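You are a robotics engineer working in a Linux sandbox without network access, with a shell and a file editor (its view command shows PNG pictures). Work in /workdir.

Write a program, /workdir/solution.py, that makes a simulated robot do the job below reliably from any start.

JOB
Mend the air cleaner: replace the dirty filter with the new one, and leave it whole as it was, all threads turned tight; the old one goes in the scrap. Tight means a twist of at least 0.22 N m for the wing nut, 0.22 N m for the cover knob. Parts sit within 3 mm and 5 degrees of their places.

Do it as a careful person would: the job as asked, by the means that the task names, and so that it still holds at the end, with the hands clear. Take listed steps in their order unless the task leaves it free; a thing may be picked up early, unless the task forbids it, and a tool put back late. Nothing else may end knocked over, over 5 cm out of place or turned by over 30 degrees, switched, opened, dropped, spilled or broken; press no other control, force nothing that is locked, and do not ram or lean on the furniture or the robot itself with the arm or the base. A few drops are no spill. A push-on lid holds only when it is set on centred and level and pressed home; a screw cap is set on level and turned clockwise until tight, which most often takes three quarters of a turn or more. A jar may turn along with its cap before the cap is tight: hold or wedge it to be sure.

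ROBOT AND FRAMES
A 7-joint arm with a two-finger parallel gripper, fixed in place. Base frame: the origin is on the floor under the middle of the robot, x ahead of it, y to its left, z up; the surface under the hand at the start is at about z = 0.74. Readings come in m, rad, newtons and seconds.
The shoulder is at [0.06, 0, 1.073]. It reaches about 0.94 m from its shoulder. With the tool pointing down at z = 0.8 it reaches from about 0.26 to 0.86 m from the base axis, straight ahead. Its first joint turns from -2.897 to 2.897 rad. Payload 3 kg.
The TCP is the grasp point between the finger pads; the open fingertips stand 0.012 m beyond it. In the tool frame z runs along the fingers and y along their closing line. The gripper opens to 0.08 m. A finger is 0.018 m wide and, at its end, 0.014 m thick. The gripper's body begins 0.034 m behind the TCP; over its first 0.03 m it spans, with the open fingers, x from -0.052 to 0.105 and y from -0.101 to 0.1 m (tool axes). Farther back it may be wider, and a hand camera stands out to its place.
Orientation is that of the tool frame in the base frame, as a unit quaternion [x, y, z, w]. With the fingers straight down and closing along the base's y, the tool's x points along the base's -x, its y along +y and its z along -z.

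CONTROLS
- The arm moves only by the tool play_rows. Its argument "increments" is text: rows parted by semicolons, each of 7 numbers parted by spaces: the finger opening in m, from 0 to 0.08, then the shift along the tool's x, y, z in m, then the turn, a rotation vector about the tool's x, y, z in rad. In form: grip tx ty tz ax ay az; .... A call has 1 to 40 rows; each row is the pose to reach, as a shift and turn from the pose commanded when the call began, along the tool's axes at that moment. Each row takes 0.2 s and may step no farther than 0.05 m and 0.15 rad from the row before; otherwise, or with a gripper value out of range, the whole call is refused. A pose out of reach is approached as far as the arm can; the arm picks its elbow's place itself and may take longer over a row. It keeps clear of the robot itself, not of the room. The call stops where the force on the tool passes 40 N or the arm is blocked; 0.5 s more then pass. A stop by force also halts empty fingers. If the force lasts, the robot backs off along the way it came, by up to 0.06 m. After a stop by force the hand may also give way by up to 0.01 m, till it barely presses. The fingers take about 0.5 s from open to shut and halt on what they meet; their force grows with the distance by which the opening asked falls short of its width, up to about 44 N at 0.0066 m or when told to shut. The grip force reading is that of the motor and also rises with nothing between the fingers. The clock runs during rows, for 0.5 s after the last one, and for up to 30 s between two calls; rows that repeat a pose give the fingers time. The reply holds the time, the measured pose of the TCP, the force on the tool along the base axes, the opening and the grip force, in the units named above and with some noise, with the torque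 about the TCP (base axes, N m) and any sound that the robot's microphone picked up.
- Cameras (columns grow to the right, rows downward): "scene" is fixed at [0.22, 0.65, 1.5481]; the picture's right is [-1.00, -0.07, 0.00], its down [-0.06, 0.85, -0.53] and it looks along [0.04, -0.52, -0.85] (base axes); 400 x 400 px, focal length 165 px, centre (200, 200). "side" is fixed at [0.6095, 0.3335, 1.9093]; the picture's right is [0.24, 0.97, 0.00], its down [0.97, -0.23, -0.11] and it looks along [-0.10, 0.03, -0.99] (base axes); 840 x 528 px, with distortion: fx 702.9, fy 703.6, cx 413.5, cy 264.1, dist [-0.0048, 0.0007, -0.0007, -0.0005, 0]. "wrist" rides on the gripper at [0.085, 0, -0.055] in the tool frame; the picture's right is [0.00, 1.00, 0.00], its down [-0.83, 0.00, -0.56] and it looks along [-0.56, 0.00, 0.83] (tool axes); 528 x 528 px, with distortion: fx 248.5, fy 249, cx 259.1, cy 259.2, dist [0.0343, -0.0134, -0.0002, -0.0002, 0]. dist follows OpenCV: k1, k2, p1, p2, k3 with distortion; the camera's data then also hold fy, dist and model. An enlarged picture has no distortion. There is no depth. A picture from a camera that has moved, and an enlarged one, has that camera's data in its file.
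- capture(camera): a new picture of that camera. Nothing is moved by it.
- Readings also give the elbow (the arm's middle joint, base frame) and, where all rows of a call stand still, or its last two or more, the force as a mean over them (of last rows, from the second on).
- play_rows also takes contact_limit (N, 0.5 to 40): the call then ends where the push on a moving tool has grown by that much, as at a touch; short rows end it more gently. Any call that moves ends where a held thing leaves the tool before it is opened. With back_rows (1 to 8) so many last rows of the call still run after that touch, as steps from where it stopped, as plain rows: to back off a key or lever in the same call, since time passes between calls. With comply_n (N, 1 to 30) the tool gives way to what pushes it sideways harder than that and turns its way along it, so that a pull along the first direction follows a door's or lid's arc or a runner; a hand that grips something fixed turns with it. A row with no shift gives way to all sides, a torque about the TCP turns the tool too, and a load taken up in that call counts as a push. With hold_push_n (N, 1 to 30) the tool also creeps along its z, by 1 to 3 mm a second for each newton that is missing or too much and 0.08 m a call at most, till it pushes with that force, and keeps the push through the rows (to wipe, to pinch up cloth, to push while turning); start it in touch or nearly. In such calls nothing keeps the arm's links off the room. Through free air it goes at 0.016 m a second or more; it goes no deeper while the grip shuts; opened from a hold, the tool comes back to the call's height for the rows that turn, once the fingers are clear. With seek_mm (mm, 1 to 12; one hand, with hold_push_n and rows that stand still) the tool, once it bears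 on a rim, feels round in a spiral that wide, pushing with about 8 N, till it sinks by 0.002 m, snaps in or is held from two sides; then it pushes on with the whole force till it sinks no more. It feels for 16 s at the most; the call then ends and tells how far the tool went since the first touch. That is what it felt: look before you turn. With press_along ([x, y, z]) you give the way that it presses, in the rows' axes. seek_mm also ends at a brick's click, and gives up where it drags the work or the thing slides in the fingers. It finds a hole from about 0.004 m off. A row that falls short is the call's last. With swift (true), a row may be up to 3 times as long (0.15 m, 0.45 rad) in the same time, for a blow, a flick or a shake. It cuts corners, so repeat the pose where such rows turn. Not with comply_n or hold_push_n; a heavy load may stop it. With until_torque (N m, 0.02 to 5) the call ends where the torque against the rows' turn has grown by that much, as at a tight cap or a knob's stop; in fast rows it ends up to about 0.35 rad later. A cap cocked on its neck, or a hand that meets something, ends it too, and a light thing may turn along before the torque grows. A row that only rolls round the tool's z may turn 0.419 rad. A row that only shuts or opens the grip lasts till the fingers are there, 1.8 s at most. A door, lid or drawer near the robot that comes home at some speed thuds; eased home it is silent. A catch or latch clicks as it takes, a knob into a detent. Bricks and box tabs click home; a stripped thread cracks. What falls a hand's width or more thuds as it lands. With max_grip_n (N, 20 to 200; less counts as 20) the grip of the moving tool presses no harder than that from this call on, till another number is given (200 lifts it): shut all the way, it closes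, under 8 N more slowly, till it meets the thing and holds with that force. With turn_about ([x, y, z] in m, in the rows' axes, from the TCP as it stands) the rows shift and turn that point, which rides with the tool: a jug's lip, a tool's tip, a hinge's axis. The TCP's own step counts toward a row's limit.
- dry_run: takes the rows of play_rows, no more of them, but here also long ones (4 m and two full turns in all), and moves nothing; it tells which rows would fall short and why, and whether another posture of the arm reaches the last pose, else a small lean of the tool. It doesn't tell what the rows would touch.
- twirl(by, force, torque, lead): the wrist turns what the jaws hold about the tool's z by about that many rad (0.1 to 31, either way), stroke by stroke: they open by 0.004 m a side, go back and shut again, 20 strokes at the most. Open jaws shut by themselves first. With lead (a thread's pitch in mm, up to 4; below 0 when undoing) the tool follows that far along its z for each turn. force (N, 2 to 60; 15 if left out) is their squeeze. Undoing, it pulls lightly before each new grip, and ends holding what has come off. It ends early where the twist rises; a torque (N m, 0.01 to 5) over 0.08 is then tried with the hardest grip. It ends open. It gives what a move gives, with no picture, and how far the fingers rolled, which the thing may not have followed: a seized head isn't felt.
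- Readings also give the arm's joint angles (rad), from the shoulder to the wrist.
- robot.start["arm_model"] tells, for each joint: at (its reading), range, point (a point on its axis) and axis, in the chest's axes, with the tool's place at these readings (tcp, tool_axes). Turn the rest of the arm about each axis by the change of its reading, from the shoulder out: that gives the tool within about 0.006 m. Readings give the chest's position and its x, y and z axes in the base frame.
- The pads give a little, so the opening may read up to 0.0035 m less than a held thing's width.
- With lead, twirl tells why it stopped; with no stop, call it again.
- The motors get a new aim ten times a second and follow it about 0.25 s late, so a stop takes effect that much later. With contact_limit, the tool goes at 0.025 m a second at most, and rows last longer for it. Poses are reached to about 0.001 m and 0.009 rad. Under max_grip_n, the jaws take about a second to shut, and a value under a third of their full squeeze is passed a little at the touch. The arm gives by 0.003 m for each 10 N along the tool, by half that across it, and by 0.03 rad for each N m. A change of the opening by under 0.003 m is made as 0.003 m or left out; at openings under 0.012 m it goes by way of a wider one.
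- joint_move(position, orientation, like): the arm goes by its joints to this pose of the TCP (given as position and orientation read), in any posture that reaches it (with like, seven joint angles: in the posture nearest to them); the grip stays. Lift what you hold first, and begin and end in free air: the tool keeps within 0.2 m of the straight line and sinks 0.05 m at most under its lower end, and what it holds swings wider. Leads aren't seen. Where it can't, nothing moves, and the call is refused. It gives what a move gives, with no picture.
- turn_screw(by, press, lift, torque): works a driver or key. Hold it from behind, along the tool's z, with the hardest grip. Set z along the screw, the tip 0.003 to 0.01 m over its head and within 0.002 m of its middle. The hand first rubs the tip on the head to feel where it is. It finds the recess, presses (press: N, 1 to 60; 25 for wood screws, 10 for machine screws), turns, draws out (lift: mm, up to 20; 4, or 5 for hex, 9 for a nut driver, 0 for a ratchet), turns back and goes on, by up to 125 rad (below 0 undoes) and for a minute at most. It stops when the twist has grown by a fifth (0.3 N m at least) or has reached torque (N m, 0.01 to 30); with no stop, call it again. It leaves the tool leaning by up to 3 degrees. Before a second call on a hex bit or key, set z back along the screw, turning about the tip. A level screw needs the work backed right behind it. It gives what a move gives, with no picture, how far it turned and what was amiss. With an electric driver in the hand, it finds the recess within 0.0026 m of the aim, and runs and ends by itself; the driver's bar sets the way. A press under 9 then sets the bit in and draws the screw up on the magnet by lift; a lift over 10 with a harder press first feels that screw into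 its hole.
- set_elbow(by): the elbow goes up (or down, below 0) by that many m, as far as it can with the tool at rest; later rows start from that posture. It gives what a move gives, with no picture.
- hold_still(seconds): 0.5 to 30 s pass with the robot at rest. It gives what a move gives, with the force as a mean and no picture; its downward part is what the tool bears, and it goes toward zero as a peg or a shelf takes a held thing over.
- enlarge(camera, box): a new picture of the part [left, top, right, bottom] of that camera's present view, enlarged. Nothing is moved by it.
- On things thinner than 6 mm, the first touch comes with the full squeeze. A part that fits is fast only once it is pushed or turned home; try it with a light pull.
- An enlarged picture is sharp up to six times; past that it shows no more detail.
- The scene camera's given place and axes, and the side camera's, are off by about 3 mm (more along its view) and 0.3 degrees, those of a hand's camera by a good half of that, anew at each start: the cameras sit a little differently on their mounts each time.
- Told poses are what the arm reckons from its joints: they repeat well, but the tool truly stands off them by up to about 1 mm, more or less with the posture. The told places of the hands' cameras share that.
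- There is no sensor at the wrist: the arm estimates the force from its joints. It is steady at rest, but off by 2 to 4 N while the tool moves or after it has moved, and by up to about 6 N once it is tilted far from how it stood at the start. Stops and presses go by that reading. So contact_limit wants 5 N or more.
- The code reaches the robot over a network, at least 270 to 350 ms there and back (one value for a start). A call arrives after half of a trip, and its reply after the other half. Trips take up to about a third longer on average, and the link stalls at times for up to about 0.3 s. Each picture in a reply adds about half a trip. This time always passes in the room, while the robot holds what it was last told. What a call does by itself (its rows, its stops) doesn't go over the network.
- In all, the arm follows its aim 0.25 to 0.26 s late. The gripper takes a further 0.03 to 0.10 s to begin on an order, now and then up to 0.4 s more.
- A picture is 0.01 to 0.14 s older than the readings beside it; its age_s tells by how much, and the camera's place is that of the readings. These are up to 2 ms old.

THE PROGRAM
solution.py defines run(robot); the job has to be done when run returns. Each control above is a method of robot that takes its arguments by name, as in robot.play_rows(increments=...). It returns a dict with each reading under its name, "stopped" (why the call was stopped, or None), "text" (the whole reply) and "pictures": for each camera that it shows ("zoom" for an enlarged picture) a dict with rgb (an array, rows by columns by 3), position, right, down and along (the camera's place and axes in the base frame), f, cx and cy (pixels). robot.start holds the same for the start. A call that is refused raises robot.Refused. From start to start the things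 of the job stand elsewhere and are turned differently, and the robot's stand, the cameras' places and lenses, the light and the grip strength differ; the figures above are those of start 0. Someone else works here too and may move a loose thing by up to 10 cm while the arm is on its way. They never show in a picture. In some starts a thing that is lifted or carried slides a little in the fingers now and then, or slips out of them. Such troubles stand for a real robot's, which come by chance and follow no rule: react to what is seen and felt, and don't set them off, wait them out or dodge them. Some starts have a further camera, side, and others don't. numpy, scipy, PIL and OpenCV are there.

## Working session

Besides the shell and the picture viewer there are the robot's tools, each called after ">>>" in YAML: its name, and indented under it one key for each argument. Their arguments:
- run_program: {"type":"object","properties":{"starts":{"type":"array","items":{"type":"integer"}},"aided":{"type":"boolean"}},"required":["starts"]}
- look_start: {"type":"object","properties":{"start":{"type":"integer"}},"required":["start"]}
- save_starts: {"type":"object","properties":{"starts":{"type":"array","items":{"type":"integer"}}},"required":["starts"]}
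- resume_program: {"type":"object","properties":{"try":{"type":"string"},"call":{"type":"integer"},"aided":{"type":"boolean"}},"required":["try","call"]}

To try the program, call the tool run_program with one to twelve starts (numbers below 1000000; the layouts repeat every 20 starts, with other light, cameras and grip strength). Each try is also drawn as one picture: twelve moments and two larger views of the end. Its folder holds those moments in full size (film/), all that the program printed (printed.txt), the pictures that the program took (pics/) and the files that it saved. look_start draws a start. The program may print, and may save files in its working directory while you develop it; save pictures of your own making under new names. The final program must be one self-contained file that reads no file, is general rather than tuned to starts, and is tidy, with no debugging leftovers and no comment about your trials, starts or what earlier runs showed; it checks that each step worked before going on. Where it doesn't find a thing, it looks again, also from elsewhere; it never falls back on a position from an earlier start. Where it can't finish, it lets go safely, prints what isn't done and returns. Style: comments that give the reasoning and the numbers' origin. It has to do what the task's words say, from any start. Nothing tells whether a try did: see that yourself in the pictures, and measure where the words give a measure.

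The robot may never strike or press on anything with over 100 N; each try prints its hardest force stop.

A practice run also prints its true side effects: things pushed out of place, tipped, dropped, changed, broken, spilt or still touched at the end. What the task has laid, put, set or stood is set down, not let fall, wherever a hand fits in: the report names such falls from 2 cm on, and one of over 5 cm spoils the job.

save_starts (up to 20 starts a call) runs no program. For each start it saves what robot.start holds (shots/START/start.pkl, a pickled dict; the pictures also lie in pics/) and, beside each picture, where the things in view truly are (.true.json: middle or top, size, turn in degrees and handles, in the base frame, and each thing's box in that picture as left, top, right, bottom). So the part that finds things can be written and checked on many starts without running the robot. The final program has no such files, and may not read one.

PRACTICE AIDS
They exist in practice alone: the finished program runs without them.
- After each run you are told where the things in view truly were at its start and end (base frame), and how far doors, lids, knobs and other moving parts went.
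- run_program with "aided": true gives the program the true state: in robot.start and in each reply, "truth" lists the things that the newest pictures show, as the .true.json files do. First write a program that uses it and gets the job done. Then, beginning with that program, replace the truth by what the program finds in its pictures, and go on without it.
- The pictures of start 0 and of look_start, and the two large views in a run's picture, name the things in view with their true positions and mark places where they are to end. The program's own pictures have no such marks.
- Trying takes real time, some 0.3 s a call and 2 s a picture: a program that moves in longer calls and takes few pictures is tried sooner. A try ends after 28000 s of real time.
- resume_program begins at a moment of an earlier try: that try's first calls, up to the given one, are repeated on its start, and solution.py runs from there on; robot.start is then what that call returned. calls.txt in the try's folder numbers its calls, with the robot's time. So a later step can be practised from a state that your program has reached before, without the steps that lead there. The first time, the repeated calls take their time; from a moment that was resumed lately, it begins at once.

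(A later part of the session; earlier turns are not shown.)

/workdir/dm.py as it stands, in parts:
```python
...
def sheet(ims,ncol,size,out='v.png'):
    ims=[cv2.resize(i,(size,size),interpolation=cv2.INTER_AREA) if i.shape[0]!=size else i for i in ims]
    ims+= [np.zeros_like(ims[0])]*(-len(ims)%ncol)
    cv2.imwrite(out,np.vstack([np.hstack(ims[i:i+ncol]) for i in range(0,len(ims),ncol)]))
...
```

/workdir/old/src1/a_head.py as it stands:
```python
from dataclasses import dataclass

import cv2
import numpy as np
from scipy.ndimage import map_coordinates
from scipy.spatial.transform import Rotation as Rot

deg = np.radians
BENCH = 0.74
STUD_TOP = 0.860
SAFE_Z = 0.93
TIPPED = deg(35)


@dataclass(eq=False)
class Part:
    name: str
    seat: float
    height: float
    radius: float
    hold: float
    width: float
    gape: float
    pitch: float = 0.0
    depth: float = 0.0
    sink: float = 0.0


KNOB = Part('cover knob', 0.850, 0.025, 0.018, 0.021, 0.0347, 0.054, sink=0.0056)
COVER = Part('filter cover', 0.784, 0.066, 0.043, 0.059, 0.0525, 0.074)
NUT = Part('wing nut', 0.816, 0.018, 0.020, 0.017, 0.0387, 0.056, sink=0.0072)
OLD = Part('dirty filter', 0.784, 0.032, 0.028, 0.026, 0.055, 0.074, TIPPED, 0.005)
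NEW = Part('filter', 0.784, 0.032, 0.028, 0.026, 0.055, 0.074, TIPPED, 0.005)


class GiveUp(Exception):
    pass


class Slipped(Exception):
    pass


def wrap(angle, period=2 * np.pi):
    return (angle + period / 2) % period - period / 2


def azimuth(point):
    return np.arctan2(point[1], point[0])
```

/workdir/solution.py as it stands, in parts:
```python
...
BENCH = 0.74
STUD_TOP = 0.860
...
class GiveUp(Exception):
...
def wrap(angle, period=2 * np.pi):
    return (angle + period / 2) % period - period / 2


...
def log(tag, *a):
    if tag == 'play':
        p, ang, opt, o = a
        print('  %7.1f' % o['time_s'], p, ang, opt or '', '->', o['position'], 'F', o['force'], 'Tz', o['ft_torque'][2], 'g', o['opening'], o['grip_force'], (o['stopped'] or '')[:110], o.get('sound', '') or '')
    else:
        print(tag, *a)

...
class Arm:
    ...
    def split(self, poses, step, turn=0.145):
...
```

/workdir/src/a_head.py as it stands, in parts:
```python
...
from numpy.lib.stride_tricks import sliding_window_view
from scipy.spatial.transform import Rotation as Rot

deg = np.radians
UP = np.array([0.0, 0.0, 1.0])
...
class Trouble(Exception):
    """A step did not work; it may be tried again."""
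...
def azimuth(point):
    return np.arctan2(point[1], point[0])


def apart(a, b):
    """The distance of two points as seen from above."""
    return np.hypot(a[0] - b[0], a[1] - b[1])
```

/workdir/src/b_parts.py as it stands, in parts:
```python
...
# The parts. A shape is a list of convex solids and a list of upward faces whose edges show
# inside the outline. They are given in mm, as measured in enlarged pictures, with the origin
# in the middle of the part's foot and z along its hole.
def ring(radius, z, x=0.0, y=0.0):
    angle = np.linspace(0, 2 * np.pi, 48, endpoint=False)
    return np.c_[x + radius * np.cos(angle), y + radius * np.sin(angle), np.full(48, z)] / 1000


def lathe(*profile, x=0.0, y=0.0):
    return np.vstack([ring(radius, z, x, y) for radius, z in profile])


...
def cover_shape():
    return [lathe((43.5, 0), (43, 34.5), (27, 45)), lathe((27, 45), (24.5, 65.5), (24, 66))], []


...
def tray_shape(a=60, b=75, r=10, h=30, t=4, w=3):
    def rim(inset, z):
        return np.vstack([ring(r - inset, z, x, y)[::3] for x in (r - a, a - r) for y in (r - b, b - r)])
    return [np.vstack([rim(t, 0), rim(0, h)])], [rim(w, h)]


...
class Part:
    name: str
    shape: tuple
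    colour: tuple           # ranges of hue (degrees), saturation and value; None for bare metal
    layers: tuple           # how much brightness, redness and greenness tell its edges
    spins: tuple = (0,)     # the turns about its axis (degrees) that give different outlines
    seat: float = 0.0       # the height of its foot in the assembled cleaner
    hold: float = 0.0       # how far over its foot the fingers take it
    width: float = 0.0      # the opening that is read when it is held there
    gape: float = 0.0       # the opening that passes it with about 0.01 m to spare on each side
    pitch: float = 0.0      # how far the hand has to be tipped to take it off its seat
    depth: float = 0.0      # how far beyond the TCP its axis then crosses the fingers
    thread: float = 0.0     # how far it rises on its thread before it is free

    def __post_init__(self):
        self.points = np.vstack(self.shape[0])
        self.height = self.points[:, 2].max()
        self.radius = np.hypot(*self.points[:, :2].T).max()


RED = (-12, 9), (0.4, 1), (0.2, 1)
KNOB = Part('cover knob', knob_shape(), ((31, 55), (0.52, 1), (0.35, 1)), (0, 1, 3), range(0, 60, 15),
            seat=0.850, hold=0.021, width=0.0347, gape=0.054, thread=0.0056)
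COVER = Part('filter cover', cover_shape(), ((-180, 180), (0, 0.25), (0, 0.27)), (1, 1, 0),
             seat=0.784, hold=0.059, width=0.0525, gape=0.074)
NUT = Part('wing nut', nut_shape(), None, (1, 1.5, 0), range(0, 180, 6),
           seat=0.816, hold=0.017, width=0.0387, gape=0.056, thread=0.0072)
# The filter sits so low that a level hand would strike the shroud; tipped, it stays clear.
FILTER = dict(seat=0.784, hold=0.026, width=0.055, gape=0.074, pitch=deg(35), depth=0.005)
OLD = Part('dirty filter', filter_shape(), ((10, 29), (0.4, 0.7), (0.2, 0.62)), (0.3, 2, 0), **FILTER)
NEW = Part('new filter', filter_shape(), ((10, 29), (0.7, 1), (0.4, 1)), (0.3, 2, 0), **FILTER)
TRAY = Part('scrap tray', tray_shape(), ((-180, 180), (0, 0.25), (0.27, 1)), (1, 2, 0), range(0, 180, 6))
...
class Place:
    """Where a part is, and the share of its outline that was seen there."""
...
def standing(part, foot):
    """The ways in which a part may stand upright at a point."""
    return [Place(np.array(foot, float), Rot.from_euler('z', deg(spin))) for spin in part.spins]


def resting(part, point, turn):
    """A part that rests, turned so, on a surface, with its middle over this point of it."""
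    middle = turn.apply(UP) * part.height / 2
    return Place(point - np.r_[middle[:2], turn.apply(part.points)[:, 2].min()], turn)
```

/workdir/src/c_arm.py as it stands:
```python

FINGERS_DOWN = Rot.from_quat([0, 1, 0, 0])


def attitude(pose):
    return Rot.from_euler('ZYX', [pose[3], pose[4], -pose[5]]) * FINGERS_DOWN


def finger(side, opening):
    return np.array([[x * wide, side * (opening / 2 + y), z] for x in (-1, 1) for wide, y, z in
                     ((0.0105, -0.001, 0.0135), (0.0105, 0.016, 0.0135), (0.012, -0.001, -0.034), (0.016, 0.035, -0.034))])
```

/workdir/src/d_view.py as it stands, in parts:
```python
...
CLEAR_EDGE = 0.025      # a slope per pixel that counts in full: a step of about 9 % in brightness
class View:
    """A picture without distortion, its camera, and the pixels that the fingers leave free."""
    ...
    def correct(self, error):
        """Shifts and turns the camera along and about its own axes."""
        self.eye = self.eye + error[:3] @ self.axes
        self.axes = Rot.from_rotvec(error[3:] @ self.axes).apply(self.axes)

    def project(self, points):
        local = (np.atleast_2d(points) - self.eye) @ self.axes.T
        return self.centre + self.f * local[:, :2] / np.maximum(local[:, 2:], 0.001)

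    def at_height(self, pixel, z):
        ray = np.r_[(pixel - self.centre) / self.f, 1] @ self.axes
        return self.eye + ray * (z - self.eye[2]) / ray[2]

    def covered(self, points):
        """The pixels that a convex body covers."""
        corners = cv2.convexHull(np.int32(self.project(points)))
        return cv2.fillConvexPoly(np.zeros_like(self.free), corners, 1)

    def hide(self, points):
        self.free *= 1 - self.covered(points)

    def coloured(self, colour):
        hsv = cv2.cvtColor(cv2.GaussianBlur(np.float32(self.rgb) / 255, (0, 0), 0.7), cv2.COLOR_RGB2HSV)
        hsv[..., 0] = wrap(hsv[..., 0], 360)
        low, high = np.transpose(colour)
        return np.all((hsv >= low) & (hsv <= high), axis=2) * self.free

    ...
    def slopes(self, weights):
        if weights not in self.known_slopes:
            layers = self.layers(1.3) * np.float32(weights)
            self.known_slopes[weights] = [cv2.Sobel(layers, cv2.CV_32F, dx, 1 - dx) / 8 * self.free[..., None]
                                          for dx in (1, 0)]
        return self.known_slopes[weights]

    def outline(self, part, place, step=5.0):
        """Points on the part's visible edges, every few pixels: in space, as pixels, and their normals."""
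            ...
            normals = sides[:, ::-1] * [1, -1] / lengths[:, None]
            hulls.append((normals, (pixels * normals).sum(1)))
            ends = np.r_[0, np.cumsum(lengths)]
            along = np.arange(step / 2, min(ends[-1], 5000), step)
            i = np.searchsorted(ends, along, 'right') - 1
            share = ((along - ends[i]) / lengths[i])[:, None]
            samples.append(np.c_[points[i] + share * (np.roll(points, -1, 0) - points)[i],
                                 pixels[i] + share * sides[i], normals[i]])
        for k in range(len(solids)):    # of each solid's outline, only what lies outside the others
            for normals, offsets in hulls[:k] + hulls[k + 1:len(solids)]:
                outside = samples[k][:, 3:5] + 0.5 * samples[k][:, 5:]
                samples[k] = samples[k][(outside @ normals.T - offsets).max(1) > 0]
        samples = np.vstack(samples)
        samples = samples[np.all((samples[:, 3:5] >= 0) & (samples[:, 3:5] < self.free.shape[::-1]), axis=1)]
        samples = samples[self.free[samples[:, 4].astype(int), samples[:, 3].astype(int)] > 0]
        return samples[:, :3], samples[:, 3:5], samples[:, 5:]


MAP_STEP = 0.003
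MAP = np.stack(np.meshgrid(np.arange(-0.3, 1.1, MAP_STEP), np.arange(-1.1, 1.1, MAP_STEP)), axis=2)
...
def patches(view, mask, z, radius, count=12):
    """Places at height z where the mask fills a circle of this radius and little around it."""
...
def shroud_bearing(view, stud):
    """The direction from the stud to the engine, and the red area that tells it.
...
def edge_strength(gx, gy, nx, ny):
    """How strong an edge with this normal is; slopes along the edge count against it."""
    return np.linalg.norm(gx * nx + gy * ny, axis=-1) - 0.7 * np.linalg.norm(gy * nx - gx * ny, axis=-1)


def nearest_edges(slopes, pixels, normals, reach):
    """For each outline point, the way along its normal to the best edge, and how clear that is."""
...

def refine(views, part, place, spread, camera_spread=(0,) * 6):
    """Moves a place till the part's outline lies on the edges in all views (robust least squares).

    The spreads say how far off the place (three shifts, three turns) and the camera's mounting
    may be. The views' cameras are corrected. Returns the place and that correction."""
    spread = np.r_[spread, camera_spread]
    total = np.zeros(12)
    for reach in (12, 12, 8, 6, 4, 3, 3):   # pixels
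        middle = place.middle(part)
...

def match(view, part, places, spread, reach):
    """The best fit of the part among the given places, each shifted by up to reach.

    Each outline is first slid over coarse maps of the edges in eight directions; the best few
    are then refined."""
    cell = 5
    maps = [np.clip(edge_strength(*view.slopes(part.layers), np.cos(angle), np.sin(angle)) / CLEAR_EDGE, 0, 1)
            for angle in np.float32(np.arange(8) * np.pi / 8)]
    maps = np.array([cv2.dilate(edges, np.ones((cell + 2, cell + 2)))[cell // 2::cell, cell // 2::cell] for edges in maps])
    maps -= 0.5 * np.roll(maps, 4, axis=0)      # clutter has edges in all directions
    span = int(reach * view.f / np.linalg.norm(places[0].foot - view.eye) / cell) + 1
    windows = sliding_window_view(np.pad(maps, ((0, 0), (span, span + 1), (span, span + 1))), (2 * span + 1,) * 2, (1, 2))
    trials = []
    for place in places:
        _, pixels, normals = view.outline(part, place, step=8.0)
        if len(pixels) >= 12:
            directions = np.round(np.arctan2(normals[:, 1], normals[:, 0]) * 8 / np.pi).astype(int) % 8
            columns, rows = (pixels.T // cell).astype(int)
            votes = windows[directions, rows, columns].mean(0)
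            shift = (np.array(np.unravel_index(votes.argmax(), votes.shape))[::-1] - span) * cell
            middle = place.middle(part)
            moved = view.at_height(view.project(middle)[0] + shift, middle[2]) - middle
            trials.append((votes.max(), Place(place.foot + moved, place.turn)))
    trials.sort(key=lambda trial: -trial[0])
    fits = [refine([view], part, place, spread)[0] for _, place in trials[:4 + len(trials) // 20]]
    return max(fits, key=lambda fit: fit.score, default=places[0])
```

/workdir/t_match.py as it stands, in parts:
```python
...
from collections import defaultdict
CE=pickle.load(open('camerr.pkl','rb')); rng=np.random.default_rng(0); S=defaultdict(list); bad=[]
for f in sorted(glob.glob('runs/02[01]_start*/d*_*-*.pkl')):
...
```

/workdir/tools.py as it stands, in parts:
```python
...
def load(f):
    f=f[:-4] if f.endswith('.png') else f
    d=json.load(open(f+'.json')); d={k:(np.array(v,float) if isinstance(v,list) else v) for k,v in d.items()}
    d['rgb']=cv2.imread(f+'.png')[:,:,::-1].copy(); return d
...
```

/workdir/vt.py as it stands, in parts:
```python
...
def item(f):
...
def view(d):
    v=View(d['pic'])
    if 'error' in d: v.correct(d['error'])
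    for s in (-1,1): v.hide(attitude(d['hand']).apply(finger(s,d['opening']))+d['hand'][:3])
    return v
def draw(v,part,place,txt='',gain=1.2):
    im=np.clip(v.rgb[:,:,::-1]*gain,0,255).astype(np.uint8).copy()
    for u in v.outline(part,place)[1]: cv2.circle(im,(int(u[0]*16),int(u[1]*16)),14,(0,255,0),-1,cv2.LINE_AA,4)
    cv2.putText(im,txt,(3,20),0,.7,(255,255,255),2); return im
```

View /workdir/v.png

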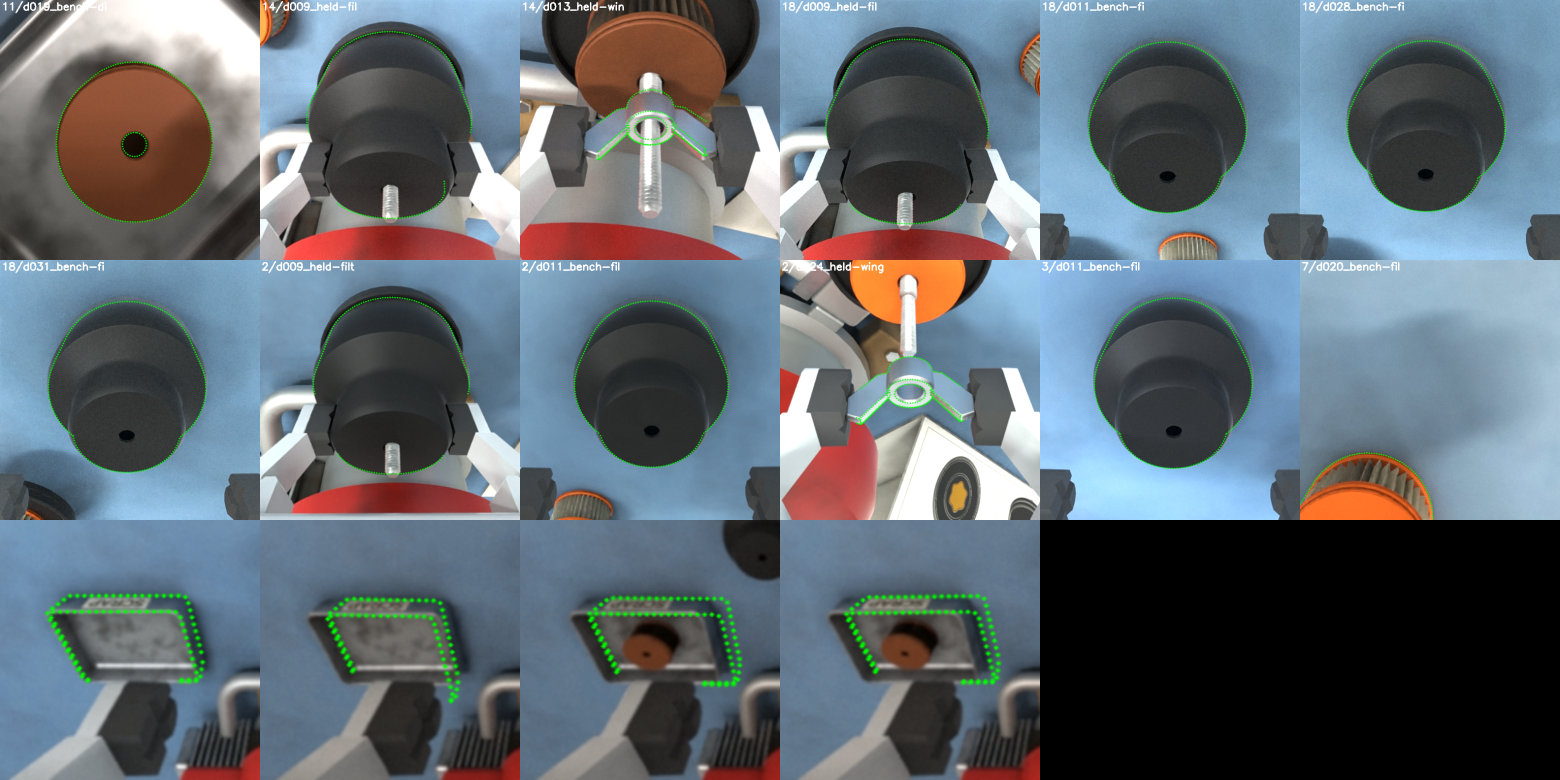

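```bash
cd /workdir && python3 - <<'E'
s=open('src/b_parts.py').read()
s=s.replace("""    return [lathe((43.5, 0), (43, 34.5), (27, 45)), lathe((27, 45), (24.5, 65.5), (24, 66))], []""",
"""    solids = [lathe((43.5, 0), (43, 34.5), (27, 45)), lathe((27, 45), (24.5, 65.5), (24, 66))]
    return solids, [ring(43, 34.5), ring(3.3, 66)]""")
s=s.replace("[rim(w, h)]","[rim(0, h)]")
open('src/b_parts.py','w').write(s)
s=open('src/d_view.py').read()
a=s.index("        for k in range(len(solids)):    # of each"); b=s.index("MAP_STEP = 0.003")
s=s[:a]+'''        # A solid's outline is lost inside any other solid, a face's edge behind a solid that stands over it.
        for k, piece in enumerate(solids + faces):
            for solid, (normals, offsets) in zip(solids, hulls):
                if solid is not piece and (k < len(solids) or solid[:, 2].min() > piece[:, 2].max()):
                    outside = samples[k][:, 3:5] + 0.5 * samples[k][:, 5:]
                    samples[k] = samples[k][(outside @ normals.T - offsets).max(1) > 0]
        samples = np.vstack(samples)
        samples = samples[map_coordinates(self.free, samples[:, [4, 3]].T, order=0, cval=1) > 0]
        return samples[:, :3], samples[:, 3:5], samples[:, 5:]


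'''+s[b:]
a=s.index("def refine("); b=s.index("def match(")
s=s[:a]+'''def refine(view, part, place, spread):
    """Moves a place till the part's outline lies on the picture's edges (robust least squares).

    The spread says how far off the place may be: three shifts and three turns, in base axes."""
    total = np.zeros(6)     # in units of the spread
    for reach in (12, 12, 8, 6, 4, 3, 3):   # pixels
        points, pixels, normals = view.outline(part, place)
        if len(points) < 20:
            return Place(place.foot, place.turn)
        offsets, weights = nearest_edges(view.slopes(part.layers), pixels, normals, reach)
        # How many pixels each point moves along its normal as it moves in space.
        pull = np.c_[normals * view.f, -((pixels - view.centre) * normals).sum(1)] @ view.axes
        pull /= (points - view.eye) @ view.axes[2:].T
        middle = place.middle(part)
        rows = np.c_[pull, np.cross(points - middle, pull)] * spread
        change = np.zeros(6)
        for _ in range(4):
            # Neighbouring points err alike, so each counts as if it were good to 2.5 pixels only.
            trust = weights / 2.5 ** 2 / (1 + ((offsets - rows @ change) / (0.3 * reach)) ** 2)
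            change = np.linalg.solve(rows.T @ (rows * trust[:, None]) + np.eye(6), rows.T @ (trust * offsets) - total)
        total += change
        score = np.mean(weights * np.exp(-((offsets - rows @ change) / 2.0) ** 2))
        shift, swing = np.split(change * spread, 2)
        turn = Rot.from_rotvec(swing) * place.turn
        place = Place(middle + shift - turn.apply(UP) * part.height / 2, turn, score)
    return place


'''+s[b:]
s=s.replace("refine([view], part, place, spread)[0] for","refine(view, part, place, spread) for")
s=s.replace("columns, rows = (pixels.T // cell).astype(int)","columns, rows = np.clip(pixels // cell, 0, np.array(windows.shape[2:0:-1]) - 1).astype(int).T")
open('src/d_view.py','w').write(s)
s=open('src/a_head.py').read()
s=s.replace("from scipy.spatial","from scipy.ndimage import map_coordinates\nfrom scipy.spatial")
open('src/a_head.py','w').write(s)
E
python3 t_match.py; for r in runs/020_start1 runs/021_start{2,7,18,11}; do echo $r; grep -B1 -A1 twist $r/printed.txt | grep -v "^ " | grep -v "^--" | grep twist | awk 'length($0)<length(p){print p} {p=$0} END{print p}'; done
```

```text
runs/020_start1/d008_seated-filter-cover.pkl [-0.33 -0.74 -1.51  4.85  0.    0.61  0.12]
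runs/020_start1/d009_held-filter-cover.pkl [ 0.64  0.13 -0.28  3.23  0.    0.69  0.1 ]
runs/020_start1/d011_bench-filter-cover.pkl [ 3.32  2.71 -1.58  0.36  0.    0.71  0.1 ]
runs/020_start1/d027_held-filter-cover.pkl [-0.25 -0.46  0.84  3.96  0.    0.64  0.1 ]
runs/020_start1/d028_seated-filter-cover.pkl [ 0.36 -2.02 -1.45  5.25  0.    0.58  0.1 ]
runs/021_start11/d009_held-filter-cover.pkl [-1.   -0.65  2.85  2.75  0.    0.53  0.1 ]
runs/021_start11/d019_bench-dirty-filter.pkl [-0.89 -0.31 -2.19  0.51  0.    0.9   0.1 ]
runs/021_start11/d026_bench-filter-cover.pkl [ 1.77  2.23 -1.88  0.29  0.    0.7   0.11]
runs/021_start11/d029_bench-filter-cover.pkl [-1.   -0.83 -2.33  4.62  0.    0.65  0.1 ]
runs/021_start14/d010_held-filter-cover.pkl [-0.53 -0.22  0.07  3.47  0.    0.59  0.1 ]
runs/021_start14/d011_bench-filter-cover.pkl [ 3.06  2.61 -2.18  0.65  0.    0.72  0.1 ]
runs/021_start14/d013_held-wing-nut.pkl [-1.02 -1.1   1.12  3.23  3.57  0.54  0.19]
runs/021_start18/d008_seated-filter-cover.pkl [ 0.12 -0.12 -1.99  3.99  0.    0.68  0.1 ]
runs/021_start18/d009_held-filter-cover.pkl [0.99 0.52 0.09 3.39 0.   0.69 0.1 ]
runs/021_start18/d010_held-filter-cover.pkl [-0.41 -0.26  0.32  3.96  0.    0.65  0.1 ]
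runs/021_start18/d011_bench-filter-cover.pkl [ 2.47  2.14 -1.37  0.2   0.    0.7   0.1 ]
runs/021_start18/d023_bench-wing-nut.pkl [ 0.75 -7.26 -0.1   3.34 54.18  0.24  0.17]
runs/021_start18/d028_bench-filter-cover.pkl [ 2.65  2.2  -1.87  0.19  0.    0.7   0.11]
runs/021_start18/d031_bench-filter-cover.pkl [ 2.86  2.65 -1.66  0.08  0.    0.72  0.11]
runs/021_start18/d032_held-filter-cover.pkl [-0.69 -0.82  0.55  4.13  0.    0.59  0.1 ]
runs/021_start18/d033_seated-filter-cover.pkl [ 0.34 -0.45 -1.91  3.75  0.    0.67  0.11]
runs/021_start2/d009_held-filter-cover.pkl [ 1.05 -0.12 -0.4   3.2   0.    0.7   0.11]
runs/021_start2/d010_held-filter-cover.pkl [-0.57  0.76 -0.24  3.94  0.    0.65  0.11]
runs/021_start2/d011_bench-filter-cover.pkl [ 4.2   0.68 -2.06  0.57  0.    0.71  0.11]
runs/021_start2/d027_held-filter-cover.pkl [-0.57 -0.98  0.22  3.91  0.    0.64  0.1 ]
runs/021_start3/d011_bench-filter-cover.pkl [ 1.94  2.24 -2.22  0.18  0.    0.7   0.11]
runs/021_start7/d008_seated-filter-cover.pkl [ 0.15  0.67 -2.06  3.79  0.    0.67  0.1 ]
runs/021_start7/d009_held-filter-cover.pkl [ 0.75  1.19 -0.26  3.34  0.    0.7   0.1 ]
runs/021_start7/d010_held-filter-cover.pkl [ 0.03 -0.21 -0.22  3.56  0.    0.58  0.1 ]
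runs/021_start7/d020_bench-filter.pkl [6.84 2.34 0.01 1.29 0.   0.11 0.1 ]
runs/021_start7/d028_bench-filter-cover.pkl [ 2.29  2.69 -1.93  0.21  0.    0.7   0.11]
runs/021_start7/d029_held-filter-cover.pkl [-0.9  -0.85  0.34  4.01  0.    0.59  0.1 ]
('cover knob', 'bench') 11 rms [0.4 0.5 0.2 0.3 0. ] score 0.82 0.83 t 0.17
('cover knob', 'held') 18 rms [0.7 0.6 0.2 0.7 0. ] score 0.68 0.76 t 0.19
('cover knob', 'seated') 18 rms [0.7 0.6 0.7 0.5 0. ] score 0.74 0.78 t 0.22
('dirty filter', 'bench') 5 rms [0.4 0.2 1.8 0.5 0. ] score 0.89 0.9 t 0.11
('dirty filter', 'held') 10 rms [0.7 0.4 1.  0.5 0. ] score 0.75 0.78 t 0.1
('dirty filter', 'seated') 5 rms [0.4 0.4 0.7 0.3 0. ] score 0.92 0.92 t 0.1
('filter cover', 'bench') 14 rms [2.3 1.9 1.6 1.3 0. ] score 0.61 0.68 t 0.11
('filter cover', 'held') 18 rms [0.7 0.6 0.8 3.2 0. ] score 0.53 0.63 t 0.11
('filter cover', 'seated') 11 rms [0.4 0.8 1.3 3.  0. ] score 0.56 0.61 t 0.12
('new filter', 'bench') 6 rms [2.9 1.  0.6 0.6 0. ] score 0.11 0.82 t 0.1
('new filter', 'held') 5 rms [0.7 0.5 0.5 0.2 0. ] score 0.78 0.79 t 0.1
('new filter', 'seated') 5 rms [0.8 0.4 1.3 0.3 0. ] score 0.9 0.91 t 0.11
('wing nut', 'bench') 12 rms [ 0.4  2.1  0.3  1.1 15.6] score 0.24 0.76 t 0.21
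('wing nut', 'held') 17 rms [0.6 0.7 0.5 1.4 1.3] score 0.54 0.73 t 0.23
('wing nut', 'seated') 12 rms [0.4 0.3 0.3 0.6 0.4] score 0.75 0.76 t 0.2
0.69194617218245 [-0.0005 -0.0015] 89.9439007465156
0.46547852443355653 [-0.0122  0.0056] 93.23910447143572
0.5789953743774473 [-0.0091  0.0016] 96.13646782986183
0.48439184302493965 [-0.0118  0.0027] 97.22136900412892
runs/020_start1
twist [0.   0.65 0.91]
twist [0.   0.88 0.8 ]
runs/021_start2
twist [0.   0.72 0.95]
twist [0.   0.39 0.45 0.5 ]
runs/021_start7
twist [0.   0.41 0.6  0.75]
twist [0.   0.78 0.71]
runs/021_start18
twist [ 0.   -0.03  0.51  0.79]
twist [0.   0.58 0.56]
runs/021_start11
twist [0.   0.57 0.51]
```

View /workdir/v.png

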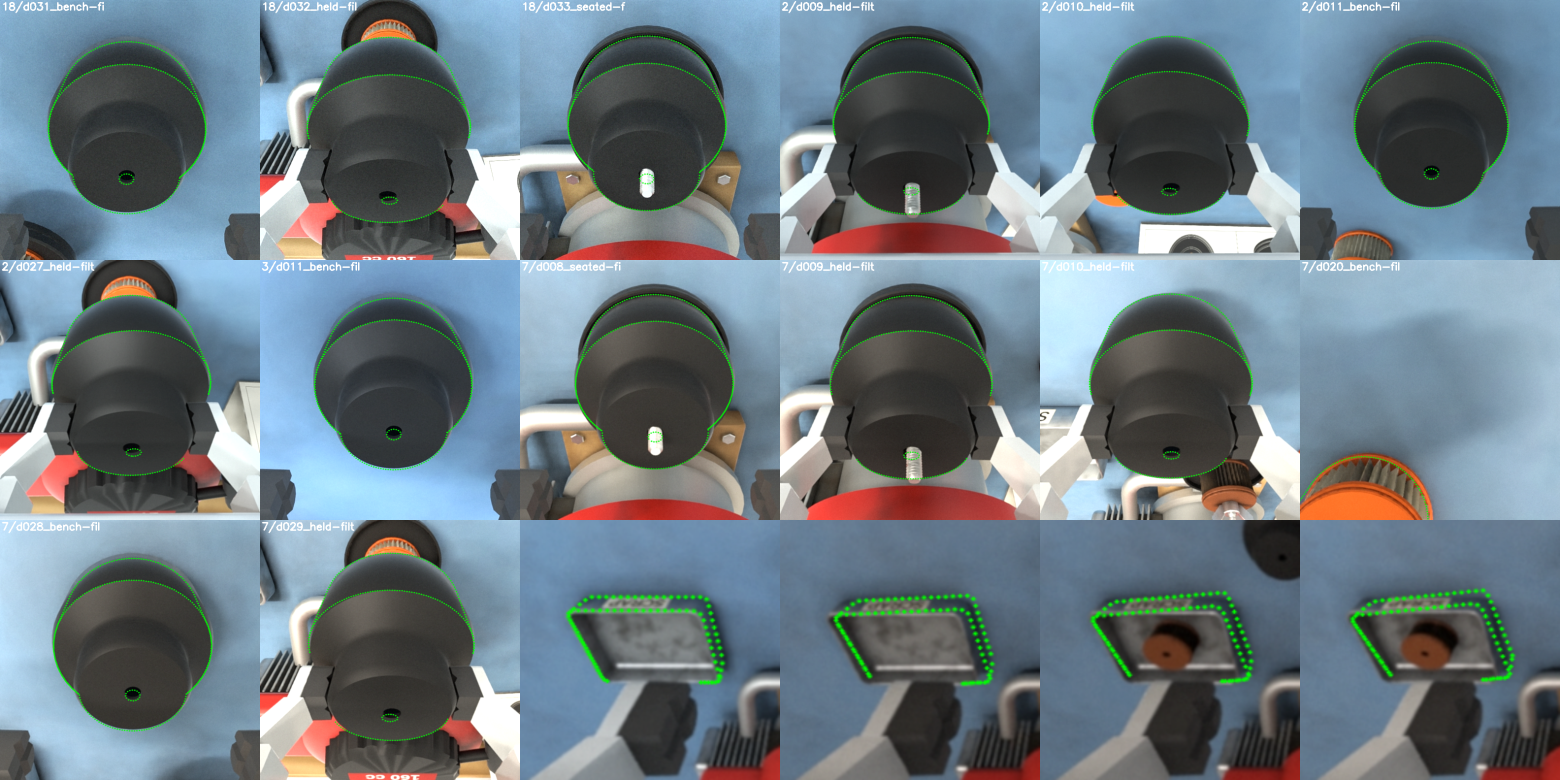

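```bash
cd /workdir && cat > tune3.py <<'E'
from vt import *
CE=pickle.load(open('camerr.pkl','rb'))
D=[d for d in (item(f) for f in sorted(glob.glob('runs/02[01]_start*/d*_*-filter-cover.pkl'))) if d and d['t']['tilt']<1]
for d in D: d['error']=CE[d['file'].split('/')[1]]; d['v']=view(d)
# radial scan: for rings at height z, which radius has edge support on the near side?
def support(D,r,z,sector):
    out=[]
    for d in D:
        v=d['v']; f=d['place'].foot; a=azimuth(v.eye-f)+deg(np.linspace(*sector,15)); a=np.r_[a,2*azimuth(v.eye-f)-a]
        P=lambda a:v.project(f+np.c_[r*np.cos(a),r*np.sin(a),z+0*a]/1000)
        p=P(a); t=P(a+.01)-p; n=t[:,::-1]*[1,-1]/np.linalg.norm(t,axis=1)[:,None]
        gx,gy=(cv2.remap(s,np.float32(p[:,None]),None,1) for s in v.slopes(COVER.layers))
        out.append(np.clip(edge_strength(gx,gy,*n.T[:,:,None,None])/CLEAR_EDGE,0,2).mean())
    return np.mean(out)
D=[d for d in D if d['kind']!='seated'][::2]
for name,rs,zs,sec in (('foot',np.arange(41,46,.5),[-1,0,1,2],(0,50)),('shoulder',np.arange(41,45.5,.5),np.arange(29,37,1.),(0,110)),('neck',np.arange(24,30,.5),np.arange(42,50,1.),(0,70)),('top',np.arange(22,27,.5),np.arange(62,68,1.),(0,180)),('hole',np.arange(2.5,4.6,.25),np.arange(63,68,.5),(0,180))):
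    M=np.array([[support(D,r,z,sec) for r in rs] for z in zs]); 
    print(name,[(float(z),float(rs[m.argmax()]),round(float(m.max()),2)) for z,m in zip(zs,M)])
E
python3 tune3.py; cat > t2.py <<'E'
from vt import *
CE=pickle.load(open('camerr.pkl','rb'))
d=item('runs/021_start18/d023_bench-wing-nut.pkl'); d['error']=CE['021_start18']; v=view(d); print(d['t'])
a=refine(v,NUT,d['place'],[.003,.003,.001,.05,.05,.1]); b=match(v,NUT,standing(NUT,d['place'].foot+[.005,.005,0]),[.003,.003,.001,.05,.05,.1],.018)
e=item('runs/021_start2/d010_held-filter-cover.pkl'); e['error']=CE['021_start2']
sheet([draw(v,NUT,a,'%.2f'%a.score),draw(v,NUT,b,'%.2f'%b.score),draw(view(e),COVER,e['place'],gain=2.5)],3,520)
E
python3 t2.py
```

```text
foot [(-1.0, 43.0, 1.37), (0.0, 43.5, 1.39), (1.0, 43.5, 1.4), (2.0, 44.0, 1.39)]
shoulder [(29.0, 44.0, 0.94), (30.0, 43.5, 0.94), (31.0, 43.5, 0.94), (32.0, 43.5, 0.92), (33.0, 43.0, 0.86), (34.0, 42.5, 0.82), (35.0, 42.5, 0.82), (36.0, 41.5, 0.94)]
neck [(42.0, 25.5, 0.43), (43.0, 26.5, 0.44), (44.0, 26.0, 0.46), (45.0, 27.0, 0.48), (46.0, 27.5, 0.51), (47.0, 28.0, 0.52), (48.0, 28.5, 0.51), (49.0, 29.0, 0.49)]
top [(62.0, 26.5, 0.38), (63.0, 26.5, 0.53), (64.0, 26.0, 0.65), (65.0, 25.0, 0.82), (66.0, 24.0, 1.16), (67.0, 23.0, 0.88)]
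hole [(63.0, 2.5, 0.53), (63.5, 2.5, 0.59), (64.0, 3.5, 0.74), (64.5, 3.0, 1.03), (65.0, 2.75, 1.37), (65.5, 3.0, 1.63), (66.0, 3.5, 1.77), (66.5, 3.5, 1.66), (67.0, 3.0, 1.13), (67.5, 2.5, 0.94)]
{'name': 'wing nut', 'centre': [0.111, 0.723, 0.749], 'size': [0.04, 0.016, 0.018], 'yaw': -62.0, 'tilt': 0, 'foot_top_z': [0.74, 0.758]}
```

View /workdir/v.png

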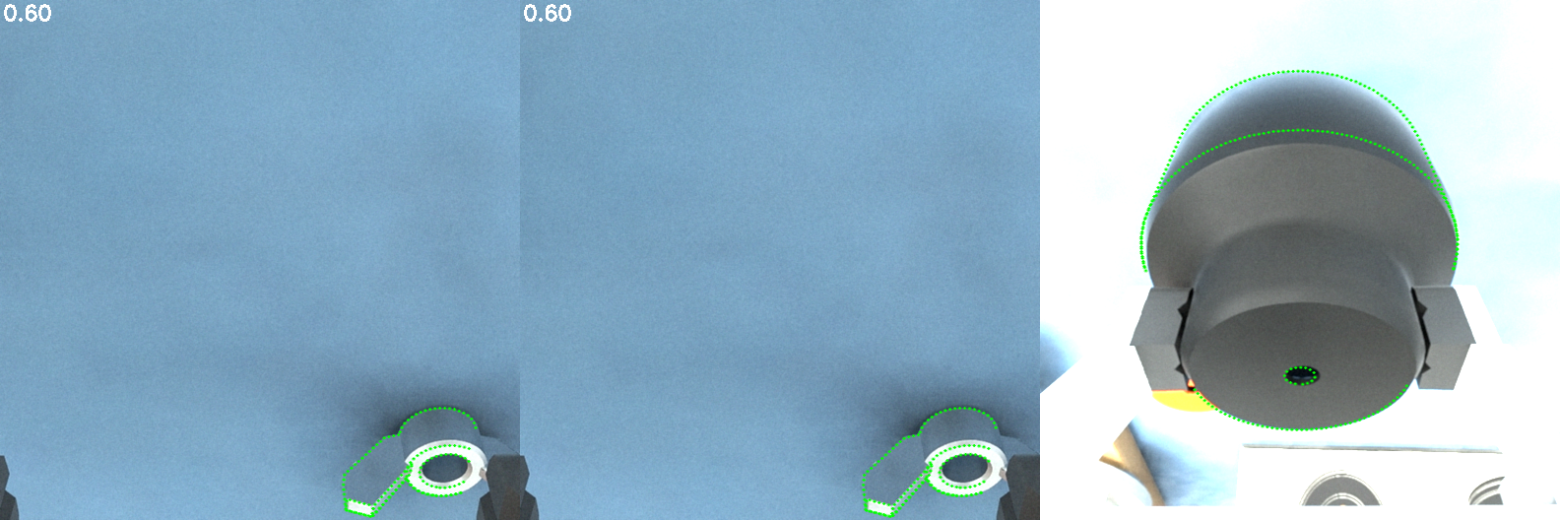

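```bash
cd /workdir && sed -i "s/^for name,rs,zs,sec in .*/for name,rs,zs,sec in (('crease',np.arange(38,44,.25),np.arange(35,41,.5),(0,110)),):/" tune3.py && python3 tune3.py
```

```text
crease [(35.0, 42.25, 0.83), (35.5, 41.5, 0.83), (36.0, 41.25, 0.98), (36.5, 41.25, 1.14), (37.0, 41.25, 1.28), (37.5, 41.25, 1.37), (38.0, 41.25, 1.36), (38.5, 41.5, 1.25), (39.0, 41.5, 1.07), (39.5, 42.0, 0.94), (40.0, 42.25, 0.85), (40.5, 42.5, 0.79)]
```

```bash
cd /workdir && python3 - <<'E'
s=open('src/b_parts.py').read()
s=s.replace("lathe((43.5, 0), (43, 34.5), (27, 45)), lathe((27, 45), (24.5, 65.5), (24, 66))]","lathe((43.5, 0), (43.2, 31), (41.3, 37.7), (27, 45)), lathe((27, 45), (24.5, 65.5), (24, 66))]")
s=s.replace("[ring(43, 34.5), ring(3.3, 66)]","[ring(41.3, 37.7), ring(24, 66), ring(3.5, 66)]")
open('src/b_parts.py','w').write(s)
E
python3 t_match.py | grep cover
```

```text
('cover knob', 'bench') 11 rms [0.4 0.5 0.2 0.3 0. ] score 0.82 0.83 t 0.19
('cover knob', 'held') 18 rms [0.7 0.6 0.2 0.7 0. ] score 0.68 0.76 t 0.19
('cover knob', 'seated') 18 rms [0.7 0.6 0.7 0.5 0. ] score 0.74 0.78 t 0.18
('filter cover', 'bench') 14 rms [0.5 0.3 0.2 0.3 0. ] score 0.8 0.82 t 0.13
('filter cover', 'held') 18 rms [0.3 0.4 0.4 0.4 0. ] score 0.79 0.85 t 0.13
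('filter cover', 'seated') 11 rms [0.5 0.5 0.2 0.3 0. ] score 0.77 0.79 t 0.14
```

```bash
cd /workdir && cat > src/c_arm.py <<'E'

# ---------------------------------------------------------------------------------------------
# The arm. A pose is [x, y, z, yaw, pitch, lean] of the TCP. With all angles zero the fingers
# point down and close along the base's y. Pitch tips the hand about its closing line, camera
# side down when negative; lean tips it sideways. Yaw is not wrapped, as the wrist cannot wrap.

FINGERS_DOWN = Rot.from_quat([0, 1, 0, 0])
OPEN = 0.08


def attitude(pose):
    return Rot.from_euler('ZYX', [pose[3], pose[4], -pose[5]]) * FINGERS_DOWN


def hand_pose(point, yaw, pitch=0.0, lean=0.0, depth=0.0):
    """The pose that has the point this far beyond the TCP."""
    pose = np.r_[point, yaw, pitch, lean]
    pose[:3] -= attitude(pose).apply([0, 0, depth])
    return pose


def raised(pose, by):
    return pose + [0, 0, by, 0, 0, 0]


def to_base(pose, points):
    return attitude(pose).apply(points) + pose[:3]


def to_tool(pose, points):
    return attitude(pose).inv().apply(points - pose[:3])


def split(start, poses, step, turn=0.145):
    """Poses from start on through the given ones, at most a step and a turn apart."""
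    rows = []
    for pose in poses:
        change = pose - start
        count = int(np.ceil(max(np.linalg.norm(change[:3]) / step, np.linalg.norm(change[3:]) / turn, 1)))
        rows += [start + change * k / count for k in range(1, count + 1)]
        start = pose
    return rows


def finger(side, opening):
    """Corners in the tool frame that enclose a finger, as the wrist camera sees it."""
    sections = (0.0105, -0.001, 0.0135), (0.0105, 0.016, 0.0135), (0.012, -0.001, -0.034), (0.016, 0.035, -0.034)
    return np.array([[x, side * (opening / 2 + y), z] for half, y, z in sections for x in (-half, half)])


def hand_points(opening):
    """Points all through the fingers, the gripper's body, the camera and the wrist, in the tool frame."""
    boxes = [((-0.009, 0.009), (side * opening / 2, side * (opening / 2 + 0.018)), (-0.034, 0.012)) for side in (-1, 1)]
    boxes += [((-0.052, 0.052), (-0.101, 0.101), (-0.10, -0.034)),
              ((0.052, 0.105), (-0.035, 0.035), (-0.08, -0.034)),
              ((-0.05, 0.05), (-0.05, 0.05), (-0.25, -0.10))]
    grids = [np.meshgrid(*[np.linspace(a, b, 2 + int(abs(b - a) / 0.015)) for a, b in box]) for box in boxes]
    return np.vstack([np.stack(grid, -1).reshape(-1, 3) for grid in grids])


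class Arm:
    """Plays rows, and keeps track of the commanded pose, from which the rows count."""

    def __init__(self, robot):
        self.robot = robot
        self.reading = robot.start
        # The wrist's range is centred 45 degrees left of the arm's direction; that unwraps the yaw.
        self.pose = np.r_[0, 0, 0, azimuth(robot.start['position']) + deg(45), 0, 0]
        self.pose = self.measured()
        self.grip = robot.start['opening']
        self.held = None    # the opening at which a part is held

    def measured(self):
        yaw, pitch, lean = (Rot.from_quat(self.reading['orientation']) * FINGERS_DOWN.inv()).as_euler('ZYX')
        return np.r_[self.reading['position'], self.pose[3] + wrap(yaw - self.pose[3]), pitch, -lean]

    def text(self, rows):
        back = attitude(self.pose).inv()
        rows = [np.r_[self.grip, to_tool(self.pose, row[:3]), (back * attitude(row)).as_rotvec()] for row in rows]
        return ';'.join(' '.join('%.5f' % value for value in row) for row in rows)

    def play(self, increments, goal, **options):
        """One call of play_rows. Returns why it stopped early, if it did."""
        self.reading = self.robot.play_rows(increments=increments, **options)
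        stopped = self.reading['stopped']
        start, self.pose = self.pose, goal
        way = goal - start
        if stopped and "row's line" in stopped and way[:3].any():
            self.pose = start + way * np.dot(self.measured()[:3] - start[:3], way[:3]) / np.dot(way[:3], way[:3])
        elif stopped:
            self.pose = self.measured()
        if self.held and abs(self.reading['opening'] - self.held) > 0.004:
            # The fingers have closed further: in the air, or on the part where it is thinner.
            self.reading = self.robot.hold_still(seconds=1.5)
            self.held = self.reading['opening'] if self.reading['opening'] > 0.001 else None
            raise Trouble('it slipped in the fingers')
        return stopped

    def move(self, *poses, grip=None, step=0.04, **options):
        """Moves through the poses. Returns why it stopped early, if it did."""
        if grip is not None:
            self.grip = grip
        rows = split(self.pose, poses or [self.pose], step, 0.4 if options.get('swift') else 0.145)
        for first in range(0, len(rows), 40):
            chunk = rows[first:first + 40]
            stopped = self.play(self.text(chunk), chunk[-1], **options)
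            if stopped and 'left the tool' in stopped:
                # The opening shows that nothing was lost (a pushed wing loses touch, too): go on.
                nearest = np.argmin(np.linalg.norm((np.array(chunk) - self.pose) * [1, 1, 1, 0.1, 0.1, 0.1], axis=1))
                return self.move(*rows[min(first + nearest + 1, len(rows) - 1):], step=step, **options)
            if stopped:
                return stopped
        return None

    def go(self, *poses, **options):
        """A move through free air, which has to arrive."""
        stopped = self.move(*poses, **options)
        error = self.measured() - self.pose
        if stopped or np.linalg.norm(error[:3]) > 0.004 or np.abs(error[3:]).max() > 0.05:
            self.pose = self.measured()
            raise Trouble('the hand did not arrive (%s)' % (stopped or 'out of reach'))
        # Sums of many steps drift, and single readings show the joints' friction: blend the two.
        self.pose = self.pose + 0.4 * error

    def feel(self, pose):
        """Moves slowly till it touches, with the least force that can be told. Did it touch?"""
        return bool(self.move(pose, step=0.004, contact_limit=5))

    def lower(self, pose, beyond=0.0, slack=0.002):
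        """Feels its way down to the pose, and beyond. Did it get there?

        An early touch is tried twice, as the force reading alone may wander that much."""
        for _ in range(2):
            self.feel(raised(pose, -beyond))
            if self.pose[2] < pose[2] + slack:
                return True
        return False

    def roll(self, by, grip, **options):
        """Turns the level hand about its axis, after a row that sets the grip."""
        self.grip = grip
        count = int(np.ceil(abs(by) / 0.35))
        rows = ['%.5f 0 0 0 0 0 %.5f' % (grip, -by * k / max(count, 1)) for k in range(count + 1)]
        return self.play(';'.join(rows), self.pose + [0, 0, 0, by, 0, 0], **options)

    def can_follow(self, way):
        rows = way[::-int(np.ceil(len(way) / 40))][::-1]
        try:
            return self.robot.dry_run(increments=self.text(rows))['text'].startswith('every row is in reach')
        except self.robot.Refused:
            return False

    def shut_on(self, width, force=200, slack=0.002):
        """Shuts the fingers. Is something of this width between them?"""
        self.move(grip=0.0, max_grip_n=force)
        if abs(self.reading['opening'] - width) < slack:
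            self.held = self.reading['opening']
        return self.held is not None

    def release(self, opening):
        self.held = None
        self.move(grip=opening)


@dataclass
class Block:
    """An obstacle that stands on the bench: a rectangle, grown by a radius, up to a height."""
    centre: np.ndarray
    top: float
    radius: float = 0.0
    half: tuple = (0.0, 0.0)
    yaw: float = 0.0

    def aside(self, points):
        local = Rot.from_euler('z', -self.yaw).apply(points - self.centre)[:, :2]
        return np.linalg.norm(np.maximum(np.abs(local) - self.half, 0), axis=1) - self.radius


def clearance(points, blocks):
    return min(np.maximum(block.aside(points), points[:, 2] - block.top).min() for block in blocks)


def rise_needed(points, blocks, floor):
    """How far the points must rise to be over the floor, and 0.008 m over blocks within 0.012 m."""
    rises = [np.max(block.top + 0.008 - points[block.aside(points) < 0.012, 2], initial=0) for block in blocks]
    return max(floor - points[:, 2].min(), *rises)

E
cat > src/e_eyes.py <<'E'

SEEN, SURE = 0.5, 0.68      # true fits score 0.55 to 0.95, chance fits in clutter under 0.5


class Eyes:
    """Finds parts with the wrist camera."""

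    def __init__(self, robot, arm):
        self.robot, self.arm = robot, arm
        self.first_view, self.first_pose = View(robot.start['pictures']['wrist']), arm.measured()
        self.error = np.zeros(6)    # of the camera's mounting, see calibrate

    def view(self, point=None, size=None):
        """A new picture: the whole one, or enlarged to this distance round a point."""
        if point is None:
            reply = self.robot.capture(camera='wrist')
            view = View(reply['pictures']['wrist'])
        else:
            # The camera rides on the hand, so the first picture's data tell where the point shows.
            first = self.first_view
            point = to_base(self.first_pose, to_tool(self.arm.measured(), point))
            side = min(first.free.shape) - 1
            half = int(np.clip(first.f * size / max((point - first.eye) @ first.axes[2], 0.01), side / 12, side / 2))
            x, y = (int(value) for value in np.clip(first.project(point)[0], half, side - half))
            reply = self.robot.enlarge(camera='wrist', box=[x - half, y - half, x + half, y + half])
            view = View(reply['pictures']['zoom'])
        self.arm.reading = reply
        view.correct(self.error)
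        for side in (-1, 1):
            view.hide(to_base(self.arm.measured(), finger(side, reply['opening'])))
        return view

    def close_view(self, part, point, reach):
        return self.view(point, 1.3 * part.radius + 0.01 + reach)

    def fit(self, view, part, places, spread, reach):
        """The best of the places; it scores nothing where the part's colour is not there."""
        place = match(view, part, places, spread, reach)
        if part.colour:
            inside = view.covered(place.points(part)) * view.free
            if (view.coloured(part.colour) * inside).sum() < 0.15 * inside.sum():
                place.score = 0.0
        return place

    def look(self, part, place, reach=0.012):
        """The part's place if it is near this one and stands or lies much like it, else None."""
        view = self.close_view(part, place.middle(part), reach)
        places = [Place(place.foot, place.turn * Rot.from_euler('z', deg(spin))) for spin in part.spins]
        found = self.fit(view, part, places, [0.004] * 3 + [0.05, 0.05, 0.1], reach)
        return found if found.score > SEEN else None

    def look_in_hand(self, part, carried):
        """The held part's place in the tool frame, or None. It may have swung about the closing line."""
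        hand = self.arm.measured()
        view = self.close_view(part, to_base(hand, carried.middle(part)), 0.008)
        hand = self.arm.measured()
        spins = part.spins if part is KNOB else [0]     # the pads have lined up the nut's wings
        places = [Place(to_base(hand, swing.apply(carried.foot)),
                        attitude(hand) * swing * carried.turn * Rot.from_euler('z', deg(spin)))
                  for swing in (Rot.from_euler('y', deg(angle)) for angle in (0, -12, 12, -24, 24, -40, 40)) for spin in spins]
        found = self.fit(view, part, places, [0.003] * 3 + [0.08] * 3, 0.008)
        if found.score > SEEN:
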